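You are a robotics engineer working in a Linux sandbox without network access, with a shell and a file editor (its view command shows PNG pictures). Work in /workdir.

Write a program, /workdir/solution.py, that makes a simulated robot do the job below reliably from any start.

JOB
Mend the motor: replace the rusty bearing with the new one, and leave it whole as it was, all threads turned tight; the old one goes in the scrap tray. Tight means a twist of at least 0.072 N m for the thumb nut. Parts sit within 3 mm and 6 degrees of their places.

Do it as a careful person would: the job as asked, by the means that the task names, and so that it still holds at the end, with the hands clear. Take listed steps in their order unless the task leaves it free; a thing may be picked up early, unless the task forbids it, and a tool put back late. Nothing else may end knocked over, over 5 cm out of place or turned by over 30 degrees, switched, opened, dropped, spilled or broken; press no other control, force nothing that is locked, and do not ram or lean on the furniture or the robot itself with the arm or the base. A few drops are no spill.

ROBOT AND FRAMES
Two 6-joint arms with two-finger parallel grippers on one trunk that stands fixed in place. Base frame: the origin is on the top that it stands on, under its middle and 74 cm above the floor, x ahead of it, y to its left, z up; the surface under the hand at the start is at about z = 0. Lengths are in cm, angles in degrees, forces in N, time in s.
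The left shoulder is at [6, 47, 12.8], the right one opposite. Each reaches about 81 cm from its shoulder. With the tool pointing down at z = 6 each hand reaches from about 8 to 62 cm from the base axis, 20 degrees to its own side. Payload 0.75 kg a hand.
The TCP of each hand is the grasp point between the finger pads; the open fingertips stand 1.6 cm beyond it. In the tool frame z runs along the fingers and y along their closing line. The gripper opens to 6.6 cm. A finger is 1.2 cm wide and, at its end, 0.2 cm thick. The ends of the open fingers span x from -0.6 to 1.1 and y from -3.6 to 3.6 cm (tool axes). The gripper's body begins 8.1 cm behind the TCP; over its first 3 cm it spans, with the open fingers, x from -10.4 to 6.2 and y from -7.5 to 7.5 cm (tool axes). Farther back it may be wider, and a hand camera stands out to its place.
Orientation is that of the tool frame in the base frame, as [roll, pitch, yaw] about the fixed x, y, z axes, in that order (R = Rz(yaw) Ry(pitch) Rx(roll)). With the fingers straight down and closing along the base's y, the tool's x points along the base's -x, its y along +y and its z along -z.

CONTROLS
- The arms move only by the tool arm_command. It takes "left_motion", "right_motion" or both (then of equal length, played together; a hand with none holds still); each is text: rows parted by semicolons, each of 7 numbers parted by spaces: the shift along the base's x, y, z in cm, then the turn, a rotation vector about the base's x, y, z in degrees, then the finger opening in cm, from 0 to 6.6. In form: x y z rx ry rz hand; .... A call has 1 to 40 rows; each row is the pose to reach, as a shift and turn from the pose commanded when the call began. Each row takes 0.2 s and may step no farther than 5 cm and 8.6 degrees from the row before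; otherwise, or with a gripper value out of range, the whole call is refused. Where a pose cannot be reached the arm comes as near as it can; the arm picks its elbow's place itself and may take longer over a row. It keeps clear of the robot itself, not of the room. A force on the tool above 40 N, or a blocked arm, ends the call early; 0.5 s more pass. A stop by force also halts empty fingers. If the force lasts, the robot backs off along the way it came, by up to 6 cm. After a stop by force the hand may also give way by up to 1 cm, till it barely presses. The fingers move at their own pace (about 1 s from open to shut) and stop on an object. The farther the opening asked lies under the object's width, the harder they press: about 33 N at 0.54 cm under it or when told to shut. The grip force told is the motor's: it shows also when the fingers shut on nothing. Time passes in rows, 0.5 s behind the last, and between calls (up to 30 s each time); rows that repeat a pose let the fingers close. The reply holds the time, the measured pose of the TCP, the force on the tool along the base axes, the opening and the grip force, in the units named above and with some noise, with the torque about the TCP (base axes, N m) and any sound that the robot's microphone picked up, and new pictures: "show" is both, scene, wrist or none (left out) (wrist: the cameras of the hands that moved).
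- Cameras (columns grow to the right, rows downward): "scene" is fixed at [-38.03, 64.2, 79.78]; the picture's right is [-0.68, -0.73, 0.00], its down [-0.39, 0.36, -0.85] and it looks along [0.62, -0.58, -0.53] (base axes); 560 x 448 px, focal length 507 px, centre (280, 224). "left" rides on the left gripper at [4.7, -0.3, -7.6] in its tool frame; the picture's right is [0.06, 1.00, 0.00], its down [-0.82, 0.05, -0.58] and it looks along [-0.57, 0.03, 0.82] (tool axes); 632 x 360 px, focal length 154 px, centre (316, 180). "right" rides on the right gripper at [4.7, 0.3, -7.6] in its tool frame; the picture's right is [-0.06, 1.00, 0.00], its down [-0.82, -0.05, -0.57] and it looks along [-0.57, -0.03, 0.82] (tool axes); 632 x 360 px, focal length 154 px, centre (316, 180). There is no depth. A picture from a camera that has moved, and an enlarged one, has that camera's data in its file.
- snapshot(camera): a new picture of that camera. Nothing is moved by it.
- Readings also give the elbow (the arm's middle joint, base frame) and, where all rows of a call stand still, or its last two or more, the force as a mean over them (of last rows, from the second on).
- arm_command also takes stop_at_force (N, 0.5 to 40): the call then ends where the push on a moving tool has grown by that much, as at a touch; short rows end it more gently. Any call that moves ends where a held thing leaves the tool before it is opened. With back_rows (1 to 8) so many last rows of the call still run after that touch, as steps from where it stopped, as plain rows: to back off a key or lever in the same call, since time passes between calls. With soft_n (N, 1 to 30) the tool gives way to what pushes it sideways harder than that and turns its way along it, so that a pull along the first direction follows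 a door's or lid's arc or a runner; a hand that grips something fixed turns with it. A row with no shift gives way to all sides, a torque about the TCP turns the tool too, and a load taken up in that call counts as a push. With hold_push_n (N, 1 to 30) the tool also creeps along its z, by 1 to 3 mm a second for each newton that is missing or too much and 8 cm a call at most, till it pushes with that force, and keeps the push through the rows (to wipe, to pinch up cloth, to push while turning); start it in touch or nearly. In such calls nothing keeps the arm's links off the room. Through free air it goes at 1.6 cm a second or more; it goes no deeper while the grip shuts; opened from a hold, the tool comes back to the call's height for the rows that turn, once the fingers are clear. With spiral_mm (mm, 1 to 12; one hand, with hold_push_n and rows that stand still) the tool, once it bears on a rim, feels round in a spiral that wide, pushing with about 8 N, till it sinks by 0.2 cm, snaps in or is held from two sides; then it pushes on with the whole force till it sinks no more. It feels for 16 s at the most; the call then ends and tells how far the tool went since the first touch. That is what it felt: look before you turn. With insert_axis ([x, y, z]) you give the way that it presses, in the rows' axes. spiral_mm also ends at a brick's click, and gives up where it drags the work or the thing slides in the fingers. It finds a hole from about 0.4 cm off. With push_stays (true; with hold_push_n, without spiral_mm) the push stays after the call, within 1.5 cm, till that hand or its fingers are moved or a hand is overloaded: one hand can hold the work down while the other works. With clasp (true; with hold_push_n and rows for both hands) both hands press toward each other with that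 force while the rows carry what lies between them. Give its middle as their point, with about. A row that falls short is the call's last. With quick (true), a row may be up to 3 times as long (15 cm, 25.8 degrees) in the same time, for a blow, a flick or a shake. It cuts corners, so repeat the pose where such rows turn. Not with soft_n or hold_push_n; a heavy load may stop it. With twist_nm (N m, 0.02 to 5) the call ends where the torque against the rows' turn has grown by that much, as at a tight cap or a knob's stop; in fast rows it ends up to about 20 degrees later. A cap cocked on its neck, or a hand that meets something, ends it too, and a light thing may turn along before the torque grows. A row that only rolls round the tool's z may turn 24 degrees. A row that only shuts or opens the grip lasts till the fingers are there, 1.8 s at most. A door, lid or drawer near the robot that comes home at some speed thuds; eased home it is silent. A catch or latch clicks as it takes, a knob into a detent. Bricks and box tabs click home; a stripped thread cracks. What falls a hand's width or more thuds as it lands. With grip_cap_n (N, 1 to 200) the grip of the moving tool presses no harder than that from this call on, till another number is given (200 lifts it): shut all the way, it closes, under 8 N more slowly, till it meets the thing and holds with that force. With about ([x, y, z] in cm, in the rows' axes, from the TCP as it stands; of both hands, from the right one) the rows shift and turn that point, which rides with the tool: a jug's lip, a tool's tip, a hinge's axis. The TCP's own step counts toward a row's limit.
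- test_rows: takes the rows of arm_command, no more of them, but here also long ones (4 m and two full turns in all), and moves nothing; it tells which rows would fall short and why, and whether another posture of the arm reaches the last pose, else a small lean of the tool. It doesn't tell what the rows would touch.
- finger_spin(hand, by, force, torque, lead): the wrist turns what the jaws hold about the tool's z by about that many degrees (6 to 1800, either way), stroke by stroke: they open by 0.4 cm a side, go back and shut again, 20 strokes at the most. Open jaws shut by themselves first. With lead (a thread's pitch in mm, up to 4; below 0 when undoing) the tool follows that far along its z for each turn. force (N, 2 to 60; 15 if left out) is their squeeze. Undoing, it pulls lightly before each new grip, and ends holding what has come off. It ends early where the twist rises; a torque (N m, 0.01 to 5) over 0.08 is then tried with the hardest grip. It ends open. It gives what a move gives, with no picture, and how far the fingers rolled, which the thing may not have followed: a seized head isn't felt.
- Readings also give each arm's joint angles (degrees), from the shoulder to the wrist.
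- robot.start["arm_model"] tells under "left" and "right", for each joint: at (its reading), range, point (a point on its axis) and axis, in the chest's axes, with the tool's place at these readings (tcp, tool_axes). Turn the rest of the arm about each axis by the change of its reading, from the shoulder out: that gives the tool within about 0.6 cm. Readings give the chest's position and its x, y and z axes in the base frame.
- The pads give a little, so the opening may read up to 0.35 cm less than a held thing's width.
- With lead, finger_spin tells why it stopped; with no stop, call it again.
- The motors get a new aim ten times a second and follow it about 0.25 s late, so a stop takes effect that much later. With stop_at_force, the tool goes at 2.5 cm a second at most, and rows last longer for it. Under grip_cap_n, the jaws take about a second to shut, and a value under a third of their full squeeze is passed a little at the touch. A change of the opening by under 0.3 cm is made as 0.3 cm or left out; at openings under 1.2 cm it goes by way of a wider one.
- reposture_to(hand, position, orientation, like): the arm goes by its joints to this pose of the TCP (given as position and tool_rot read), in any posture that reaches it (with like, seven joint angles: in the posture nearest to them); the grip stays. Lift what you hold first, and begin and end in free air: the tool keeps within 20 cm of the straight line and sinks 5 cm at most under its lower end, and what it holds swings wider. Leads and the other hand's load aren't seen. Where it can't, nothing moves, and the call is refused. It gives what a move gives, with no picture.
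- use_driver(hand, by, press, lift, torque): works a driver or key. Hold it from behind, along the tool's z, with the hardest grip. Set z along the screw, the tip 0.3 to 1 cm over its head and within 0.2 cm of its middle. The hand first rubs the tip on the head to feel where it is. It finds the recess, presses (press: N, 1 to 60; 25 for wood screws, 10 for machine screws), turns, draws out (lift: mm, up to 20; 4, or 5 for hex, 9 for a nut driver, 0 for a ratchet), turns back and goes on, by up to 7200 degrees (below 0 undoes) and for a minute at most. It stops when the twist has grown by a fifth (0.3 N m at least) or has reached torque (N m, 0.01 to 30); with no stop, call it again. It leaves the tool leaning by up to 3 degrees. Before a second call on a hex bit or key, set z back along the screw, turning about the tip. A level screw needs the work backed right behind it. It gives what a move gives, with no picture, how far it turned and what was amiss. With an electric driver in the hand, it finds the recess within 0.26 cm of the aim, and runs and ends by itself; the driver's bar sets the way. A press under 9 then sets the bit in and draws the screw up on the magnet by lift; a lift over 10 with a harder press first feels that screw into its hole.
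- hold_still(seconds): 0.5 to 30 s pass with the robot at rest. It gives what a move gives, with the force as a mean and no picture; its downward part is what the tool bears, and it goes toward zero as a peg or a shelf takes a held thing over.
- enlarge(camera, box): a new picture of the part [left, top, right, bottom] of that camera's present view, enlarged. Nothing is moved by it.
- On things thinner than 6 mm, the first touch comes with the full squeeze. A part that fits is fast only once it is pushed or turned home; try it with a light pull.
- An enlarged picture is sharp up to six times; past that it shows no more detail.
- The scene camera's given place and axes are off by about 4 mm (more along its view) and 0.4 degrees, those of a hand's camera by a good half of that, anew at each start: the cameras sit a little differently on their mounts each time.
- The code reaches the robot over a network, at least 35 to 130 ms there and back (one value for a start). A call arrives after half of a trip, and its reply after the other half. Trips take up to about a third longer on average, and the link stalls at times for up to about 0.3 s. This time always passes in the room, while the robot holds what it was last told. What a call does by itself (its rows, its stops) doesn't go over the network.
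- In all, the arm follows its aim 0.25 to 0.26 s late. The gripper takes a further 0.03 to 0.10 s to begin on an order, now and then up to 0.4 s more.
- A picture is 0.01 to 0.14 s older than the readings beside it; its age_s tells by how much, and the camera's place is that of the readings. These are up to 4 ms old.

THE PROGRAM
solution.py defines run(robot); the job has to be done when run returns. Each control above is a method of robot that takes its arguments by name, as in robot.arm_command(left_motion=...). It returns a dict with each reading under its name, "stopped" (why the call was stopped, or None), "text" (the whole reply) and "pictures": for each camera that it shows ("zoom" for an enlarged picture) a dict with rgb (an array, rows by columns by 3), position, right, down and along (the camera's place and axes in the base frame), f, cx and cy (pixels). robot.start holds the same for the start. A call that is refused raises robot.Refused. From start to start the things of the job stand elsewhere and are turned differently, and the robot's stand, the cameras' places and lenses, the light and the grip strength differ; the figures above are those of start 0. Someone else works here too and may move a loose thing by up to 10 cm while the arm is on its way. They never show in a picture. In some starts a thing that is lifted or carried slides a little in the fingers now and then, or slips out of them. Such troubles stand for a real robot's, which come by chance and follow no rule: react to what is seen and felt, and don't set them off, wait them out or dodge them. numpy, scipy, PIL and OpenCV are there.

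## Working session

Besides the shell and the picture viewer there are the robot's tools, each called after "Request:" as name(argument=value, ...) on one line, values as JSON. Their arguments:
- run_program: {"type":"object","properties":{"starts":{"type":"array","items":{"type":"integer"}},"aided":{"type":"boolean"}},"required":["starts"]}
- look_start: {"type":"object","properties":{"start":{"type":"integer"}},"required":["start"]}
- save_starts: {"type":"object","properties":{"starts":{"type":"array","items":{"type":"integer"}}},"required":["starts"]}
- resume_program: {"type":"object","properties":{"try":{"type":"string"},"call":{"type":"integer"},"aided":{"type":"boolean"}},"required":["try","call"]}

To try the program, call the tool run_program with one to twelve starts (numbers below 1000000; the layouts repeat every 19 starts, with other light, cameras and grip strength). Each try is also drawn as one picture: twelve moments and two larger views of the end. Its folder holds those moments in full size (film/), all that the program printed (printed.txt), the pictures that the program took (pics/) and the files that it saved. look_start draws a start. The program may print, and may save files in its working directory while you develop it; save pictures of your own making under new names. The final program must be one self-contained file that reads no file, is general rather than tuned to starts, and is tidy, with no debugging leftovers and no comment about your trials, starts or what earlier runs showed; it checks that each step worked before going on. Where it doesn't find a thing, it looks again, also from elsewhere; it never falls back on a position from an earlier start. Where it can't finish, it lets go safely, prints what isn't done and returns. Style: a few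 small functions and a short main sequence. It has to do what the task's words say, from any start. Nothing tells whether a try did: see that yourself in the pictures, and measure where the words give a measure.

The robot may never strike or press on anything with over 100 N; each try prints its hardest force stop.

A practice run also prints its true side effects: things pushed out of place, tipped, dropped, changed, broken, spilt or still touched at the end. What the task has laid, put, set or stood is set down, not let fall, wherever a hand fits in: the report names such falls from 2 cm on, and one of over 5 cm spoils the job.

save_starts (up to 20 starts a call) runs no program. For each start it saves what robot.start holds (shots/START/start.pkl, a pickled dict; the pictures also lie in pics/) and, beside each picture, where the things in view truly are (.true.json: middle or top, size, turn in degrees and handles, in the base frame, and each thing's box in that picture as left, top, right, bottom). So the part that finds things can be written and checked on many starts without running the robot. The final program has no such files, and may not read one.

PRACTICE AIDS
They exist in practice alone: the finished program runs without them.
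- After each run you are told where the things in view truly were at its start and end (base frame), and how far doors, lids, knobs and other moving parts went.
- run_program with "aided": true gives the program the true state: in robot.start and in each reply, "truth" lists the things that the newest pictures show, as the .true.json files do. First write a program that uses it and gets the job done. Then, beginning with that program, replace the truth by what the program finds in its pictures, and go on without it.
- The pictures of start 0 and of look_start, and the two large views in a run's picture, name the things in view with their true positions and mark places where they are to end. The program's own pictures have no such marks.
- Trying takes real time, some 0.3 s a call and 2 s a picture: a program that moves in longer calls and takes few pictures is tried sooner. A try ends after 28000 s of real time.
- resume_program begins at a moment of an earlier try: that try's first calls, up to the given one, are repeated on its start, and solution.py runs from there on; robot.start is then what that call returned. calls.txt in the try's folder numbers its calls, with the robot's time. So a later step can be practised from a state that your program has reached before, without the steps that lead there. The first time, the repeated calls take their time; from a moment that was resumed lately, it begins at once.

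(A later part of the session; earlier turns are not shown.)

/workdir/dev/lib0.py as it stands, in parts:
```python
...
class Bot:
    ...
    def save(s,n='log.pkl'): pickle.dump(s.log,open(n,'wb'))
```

Request:
run_program(starts=[1000,1001,1002,1003,1004,1005,1006,1007,1008,1009,1010,1011])

```text
start 1000: the program ran to its end; ended at 1340 s after 1099 calls; force stops 0; side effects: none; picture: runs/057_start1000/film.png
truly, at the start (base frame, cm): new bearing middle [39.6, -17.8, 0.8], turned 56.0 degrees; fan wheel middle [35.0, -1.0, 14.8], turned -90.0 degrees; fan cowl middle [35.0, -1.0, 14.3], turned -90.0 degrees; scrap tray top [15.9, -10.9, 0.4], turned 104.0 degrees; scrap tray middle [15.9, -10.9, 1.4], turned 104.0 degrees; leaflet middle [58.5, 3.2, 13.3], turned -88.0 degrees
truly, at the end (base frame, cm): fan wheel middle [35.0, -1.0, 14.8], turned -89.0 degrees; thumb nut middle [40.4, -1.0, 12.5], turned -163.0 degrees; thumb nut middle [32.3, -5.7, 12.5], turned -83.0 degrees; fan cowl middle [35.0, -1.0, 14.3], turned -90.0 degrees; rusty bearing middle [16.1, -10.6, 1.2], turned -89.0 degrees; scrap tray top [15.9, -10.9, 0.4], turned 104.0 degrees
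The motor has its new bearing and is whole again.

start 1001: the program ran to its end; ended at 1270 s after 1026 calls; force stops 0; side effects: none; picture: runs/057_start1001/film.png
truly, at the start (base frame, cm): new bearing middle [17.5, -2.3, 0.8], turned 57.0 degrees; fan wheel middle [35.0, 4.0, 14.8], turned -90.0 degrees; fan cowl middle [35.0, 4.0, 14.3], turned -90.0 degrees; scrap tray top [39.5, -14.5, 0.4], turned 36.0 degrees; scrap tray middle [39.5, -14.5, 1.4], turned 36.0 degrees; leaflet middle [62.2, 6.3, 13.3], turned -88.0 degrees
truly, at the end (base frame, cm): fan wheel middle [35.0, 4.0, 14.8], turned -90.0 degrees; thumb nut middle [40.4, 4.0, 12.5], turned -84.0 degrees; thumb nut middle [32.3, 8.7, 12.5], turned -85.0 degrees; thumb nut middle [32.3, -0.7, 12.5], turned -80.0 degrees; fan cowl middle [35.0, 4.0, 14.3], turned -89.0 degrees; rusty bearing middle [39.5, -14.6, 1.2], turned -88.0 degrees; scrap tray top [39.5, -14.4, 0.4], turned 36.0 degrees; scrap tray middle [39.5, -14.4, 1.4], turned 36.0 degrees
The motor has its new bearing and is whole again.

start 1002: the program ran to its end; ended at 1353 s after 1095 calls; force stops 0; side effects: none; picture: runs/057_start1002/film.png
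truly, at the start (base frame, cm): new bearing middle [31.7, -12.0, 0.8], turned 36.0 degrees; fan wheel middle [30.0, 4.0, 14.8], turned -90.0 degrees; fan cowl middle [30.0, 4.0, 14.3], turned -90.0 degrees; scrap tray top [21.3, -20.6, 0.4], turned -82.0 degrees; scrap tray middle [21.3, -20.6, 1.4], turned -82.0 degrees; leaflet middle [53.8, 7.3, 13.3], turned -89.0 degrees
truly, at the end (base frame, cm): fan wheel middle [30.0, 4.0, 14.8], turned -92.0 degrees; thumb nut middle [35.4, 4.0, 12.5], turned -80.0 degrees; thumb nut middle [27.3, 8.7, 12.5], turned -69.0 degrees; thumb nut middle [27.3, -0.7, 12.5], turned -86.0 degrees; fan cowl middle [30.0, 4.0, 14.3], turned -91.0 degrees; rusty bearing middle [21.2, -20.5, 1.2], turned -86.0 degrees; scrap tray top [21.4, -20.6, 0.4], turned -82.0 degrees; scrap tray middle [21.4, -20.6, 1.4], turned -82.0 degrees
The motor has its new bearing and is whole again.

start 1003: the program ran to its end; ended at 1376 s after 1126 calls; force stops 2, the hardest at 48 N; side effects: none; picture: runs/057_start1003/film.png
truly, at the start (base frame, cm): new bearing middle [42.6, -17.3, 0.8], turned -76.0 degrees; fan wheel middle [35.0, -6.0, 14.8], turned -90.0 degrees; thumb nut middle [32.3, -1.3, 12.5], turned -90.0 degrees; fan cowl middle [35.0, -6.0, 14.3], turned -90.0 degrees; scrap tray top [13.5, -9.1, 0.4], turned -15.0 degrees; scrap tray middle [13.5, -9.1, 1.4], turned -15.0 degrees; leaflet middle [59.4, -4.8, 13.3], turned -97.0 degrees
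truly, at the end (base frame, cm): new bearing middle [35.0, -6.0, 12.2], turned -74.0 degrees; fan wheel middle [35.0, -6.0, 14.8], turned -90.0 degrees; thumb nut middle [32.3, -10.7, 12.5], turned 37.0 degrees; thumb nut middle [32.3, -1.3, 12.5], turned -97.0 degrees; thumb nut middle [40.4, -6.0, 12.5], turned -90.0 degrees; fan cowl middle [35.0, -6.0, 14.3], turned -89.0 degrees; rusty bearing middle [13.8, -9.1, 1.2], turned -90.0 degrees; scrap tray top [13.5, -9.1, 0.4], turned -15.0 degrees
The motor has its new bearing and is whole again.

start 1004: the program ran to its end; ended at 1304 s after 1060 calls; force stops 1, the hardest at 40 N; side effects: none; picture: runs/057_start1004/film.png
truly, at the start (base frame, cm): new bearing middle [36.1, -9.1, 0.8], turned -20.0 degrees; fan wheel middle [30.0, 4.0, 14.8], turned -90.0 degrees; thumb nut middle [27.3, -0.7, 12.5], turned -90.0 degrees; fan cowl middle [30.0, 4.0, 14.3], turned -90.0 degrees; scrap tray top [15.0, -10.0, 0.4], turned 16.0 degrees; scrap tray middle [15.0, -10.0, 1.4], turned 16.0 degrees; leaflet middle [52.2, 6.7, 13.3], turned -92.0 degrees
truly, at the end (base frame, cm): fan wheel middle [30.0, 4.0, 14.8], turned -90.0 degrees; thumb nut middle [27.3, 8.7, 12.5], turned -75.0 degrees; thumb nut middle [27.3, -0.7, 12.5], turned -89.0 degrees; fan cowl middle [30.0, 4.0, 14.3], turned -91.0 degrees; rusty bearing middle [15.6, -9.8, 1.2], turned -90.0 degrees; scrap tray top [15.1, -9.9, 0.4], turned 16.0 degrees; leaflet middle [52.2, 6.7, 13.3], turned -92.0 degrees
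The motor has its new bearing and is whole again.

start 1005: the program ran to its end; ended at 1347 s after 1099 calls; force stops 0; side effects: none; picture: runs/057_start1005/film.png
truly, at the start (base frame, cm): new bearing middle [27.0, -14.9, 0.8], turned 36.0 degrees; fan wheel middle [25.0, 4.0, 14.8], turned -90.0 degrees; thumb nut middle [22.3, 8.7, 12.5], turned -90.0 degrees; fan cowl middle [25.0, 4.0, 14.3], turned -90.0 degrees; scrap tray top [35.1, -33.5, 0.4], turned -60.0 degrees; leaflet middle [44.6, 9.0, 13.3], turned -89.0 degrees; scrap tray middle [35.1, -33.5, 1.4], turned -60.0 degrees
truly, at the end (base frame, cm): fan wheel middle [25.0, 4.0, 14.8], turned -89.0 degrees; thumb nut middle [30.4, 4.0, 12.5], turned -58.0 degrees; thumb nut middle [22.3, 8.7, 12.5], turned -80.0 degrees; fan cowl middle [25.0, 4.0, 14.3], turned -90.0 degrees; rusty bearing middle [35.1, -33.5, 1.2], turned -96.0 degrees; scrap tray top [35.1, -33.5, 0.4], turned -60.0 degrees; scrap tray middle [35.1, -33.5, 1.4], turned -60.0 degrees; leaflet middle [44.6, 9.0, 13.3], turned -89.0 degrees
The motor has its new bearing and is whole again.

start 1006: the program ran to its end; ended at 1319 s after 1061 calls; force stops 0; side effects: none; picture: runs/057_start1006/film.png
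truly, at the start (base frame, cm): new bearing middle [22.5, 16.2, 0.8], turned 100.0 degrees; fan wheel middle [30.0, 4.0, 14.8], turned -90.0 degrees; thumb nut middle [27.3, -0.7, 12.5], turned -90.0 degrees; fan cowl middle [30.0, 4.0, 14.3], turned -90.0 degrees; scrap tray top [28.7, -33.4, 0.4], turned -79.0 degrees; leaflet middle [54.8, 7.8, 13.3], turned -94.0 degrees; scrap tray middle [28.7, -33.4, 1.4], turned -79.0 degrees
truly, at the end (base frame, cm): new bearing middle [30.0, 4.0, 12.2], turned 150.0 degrees; fan wheel middle [30.0, 4.0, 14.8], turned -89.0 degrees; thumb nut middle [27.3, 8.7, 12.5], turned -81.0 degrees; thumb nut middle [27.3, -0.7, 12.5], turned -141.0 degrees; fan cowl middle [30.0, 4.0, 14.3], turned -89.0 degrees; rusty bearing middle [29.1, -33.4, 1.2], turned -90.0 degrees; scrap tray top [28.7, -33.4, 0.4], turned -79.0 degrees; scrap tray middle [28.7, -33.4, 1.4], turned -79.0 degrees
The motor has its new bearing and is whole again.

start 1007: the program ran to its end; ended at 1413 s after 1068 calls; force stops 0; side effects: none; picture: runs/057_start1007/film.png
truly, at the start (base frame, cm): new bearing middle [9.5, -6.6, 0.8], turned -85.0 degrees; fan wheel middle [25.0, -1.0, 14.8], turned -90.0 degrees; fan cowl middle [25.0, -1.0, 14.3], turned -90.0 degrees; scrap tray top [22.8, -25.6, 0.4], turned 146.0 degrees; scrap tray middle [22.8, -25.6, 1.4], turned 146.0 degrees; leaflet middle [49.1, -6.4, 13.3], turned -87.0 degrees
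truly, at the end (base frame, cm): new bearing middle [25.0, -1.0, 12.2], turned -101.0 degrees; end shield middle [25.7, -1.0, 12.1], turned -90.0 degrees; fan wheel middle [25.0, -1.0, 14.8], turned -91.0 degrees; thumb nut middle [30.4, -1.0, 12.5], turned -79.0 degrees; thumb nut middle [22.3, 3.7, 12.5], turned -82.0 degrees; thumb nut middle [22.3, -5.7, 12.5], turned -87.0 degrees; fan cowl middle [25.0, -1.0, 14.3], turned -91.0 degrees; rusty bearing middle [22.9, -25.9, 1.2], turned -91.0 degrees; scrap tray top [22.8, -25.6, 0.4], turned 146.0 degrees; scrap tray middle [22.8, -25.6, 1.4], turned 146.0 degrees
The motor has its new bearing and is whole again.

start 1008: the program ran to its end; ended at 1307 s after 1072 calls; force stops 0; side effects: none; picture: runs/057_start1008/film.png
truly, at the start (base frame, cm): new bearing middle [26.3, -12.2, 0.8], turned -168.0 degrees; fan wheel middle [30.0, 4.0, 14.8], turned -90.0 degrees; thumb nut middle [27.3, -0.7, 12.5], turned -90.0 degrees; fan cowl middle [30.0, 4.0, 14.3], turned -90.0 degrees; scrap tray top [37.4, -21.8, 0.4], turned -65.0 degrees; leaflet middle [53.3, 12.6, 13.3], turned -88.0 degrees; scrap tray middle [37.4, -21.8, 1.4], turned -65.0 degrees
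truly, at the end (base frame, cm): fan wheel middle [30.0, 4.0, 14.8], turned -89.0 degrees; thumb nut middle [27.3, 8.7, 12.5], turned -30.0 degrees; fan cowl middle [30.0, 4.0, 14.3], turned -89.0 degrees; rusty bearing middle [37.4, -21.9, 1.2], turned -83.0 degrees; scrap tray top [37.4, -21.8, 0.4], turned -65.0 degrees; scrap tray middle [37.4, -21.8, 1.4], turned -65.0 degrees; leaflet middle [53.3, 12.6, 13.3], turned -88.0 degrees
The motor has its new bearing and is whole again.

start 1009: the program ran to its end; ended at 1337 s after 1067 calls; force stops 1, the hardest at 40 N; side effects: none; picture: runs/057_start1009/film.png
truly, at the start (base frame, cm): new bearing middle [4.1, -19.2, 0.8], turned 98.0 degrees; fan wheel middle [25.0, 4.0, 14.8], turned -90.0 degrees; thumb nut middle [22.3, 8.7, 12.5], turned -90.0 degrees; fan cowl middle [25.0, 4.0, 14.3], turned -90.0 degrees; scrap tray top [31.2, -19.5, 0.4], turned 88.0 degrees; scrap tray middle [31.2, -19.5, 1.4], turned 88.0 degrees; leaflet middle [50.7, 0.4, 13.3], turned -96.0 degrees
truly, at the end (base frame, cm): fan wheel middle [25.0, 4.0, 14.8], turned -90.0 degrees; thumb nut middle [22.3, 8.7, 12.5], turned -77.0 degrees; fan cowl middle [25.0, 4.0, 14.3], turned -89.0 degrees; rusty bearing middle [31.8, -19.4, 1.2], turned -91.0 degrees; scrap tray top [31.7, -19.8, 0.4], turned 88.0 degrees; scrap tray middle [31.7, -19.8, 1.4], turned 88.0 degrees
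The motor has its new bearing and is whole again.

start 1010: the program ran to its end; ended at 1365 s after 1125 calls; force stops 0; side effects: none; picture: runs/057_start1010/film.png
truly, at the start (base frame, cm): new bearing middle [24.8, -10.1, 0.8], turned -172.0 degrees; fan wheel middle [30.0, 4.0, 14.8], turned -90.0 degrees; thumb nut middle [27.3, -0.7, 12.5], turned -90.0 degrees; fan cowl middle [30.0, 4.0, 14.3], turned -90.0 degrees; scrap tray top [36.6, -18.0, 0.4], turned 171.0 degrees; scrap tray middle [36.6, -18.0, 1.4], turned 171.0 degrees; leaflet middle [56.2, 11.5, 13.3], turned -92.0 degrees
truly, at the end (base frame, cm): end shield middle [30.7, 4.0, 12.1], turned -91.0 degrees; fan wheel middle [30.0, 4.0, 14.8], turned -90.0 degrees; thumb nut middle [35.4, 4.0, 12.5], turned -93.0 degrees; thumb nut middle [27.3, 8.7, 12.5], turned -40.0 degrees; thumb nut middle [27.3, -0.7, 12.5], turned -81.0 degrees; fan collar middle [30.0, 4.0, 16.5], turned -89.0 degrees; fan cowl middle [30.0, 4.0, 14.3], turned -91.0 degrees; rusty bearing middle [36.8, -17.6, 1.2], turned -83.0 degrees; scrap tray top [36.6, -18.0, 0.4], turned 171.0 degrees; scrap tray middle [36.6, -18.0, 1.4], turned 171.0 degrees; leaflet middle [56.2, 11.5, 13.3], turned -92.0 degrees
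The motor has its new bearing and is whole again.

start 1011: the program ran to its end; ended at 1392 s after 1073 calls; force stops 0; side effects: none; picture: runs/057_start1011/film.png
truly, at the start (base frame, cm): new bearing middle [10.6, -2.0, 0.8], turned -22.0 degrees; fan wheel middle [30.0, -1.0, 14.8], turned -90.0 degrees; fan cowl middle [30.0, -1.0, 14.3], turned -90.0 degrees; scrap tray top [29.6, -19.4, 0.4], turned -111.0 degrees; scrap tray middle [29.6, -19.4, 1.4], turned -111.0 degrees; leaflet middle [56.8, -8.4, 13.3], turned -86.0 degrees
truly, at the end (base frame, cm): fan wheel middle [30.0, -1.0, 14.8], turned -88.0 degrees; thumb nut middle [35.4, -1.0, 12.5], turned -46.0 degrees; thumb nut middle [27.3, -5.7, 12.5], turned -82.0 degrees; fan cowl middle [30.0, -1.0, 14.3], turned -90.0 degrees; rusty bearing middle [29.8, -19.3, 1.2], turned -90.0 degrees; scrap tray top [29.6, -19.3, 0.4], turned -111.0 degrees; scrap tray middle [29.6, -19.3, 1.4], turned -111.0 degrees; leaflet middle [56.8, -8.4, 13.3], turned -86.0 degrees
The motor has its new bearing and is whole again.
```

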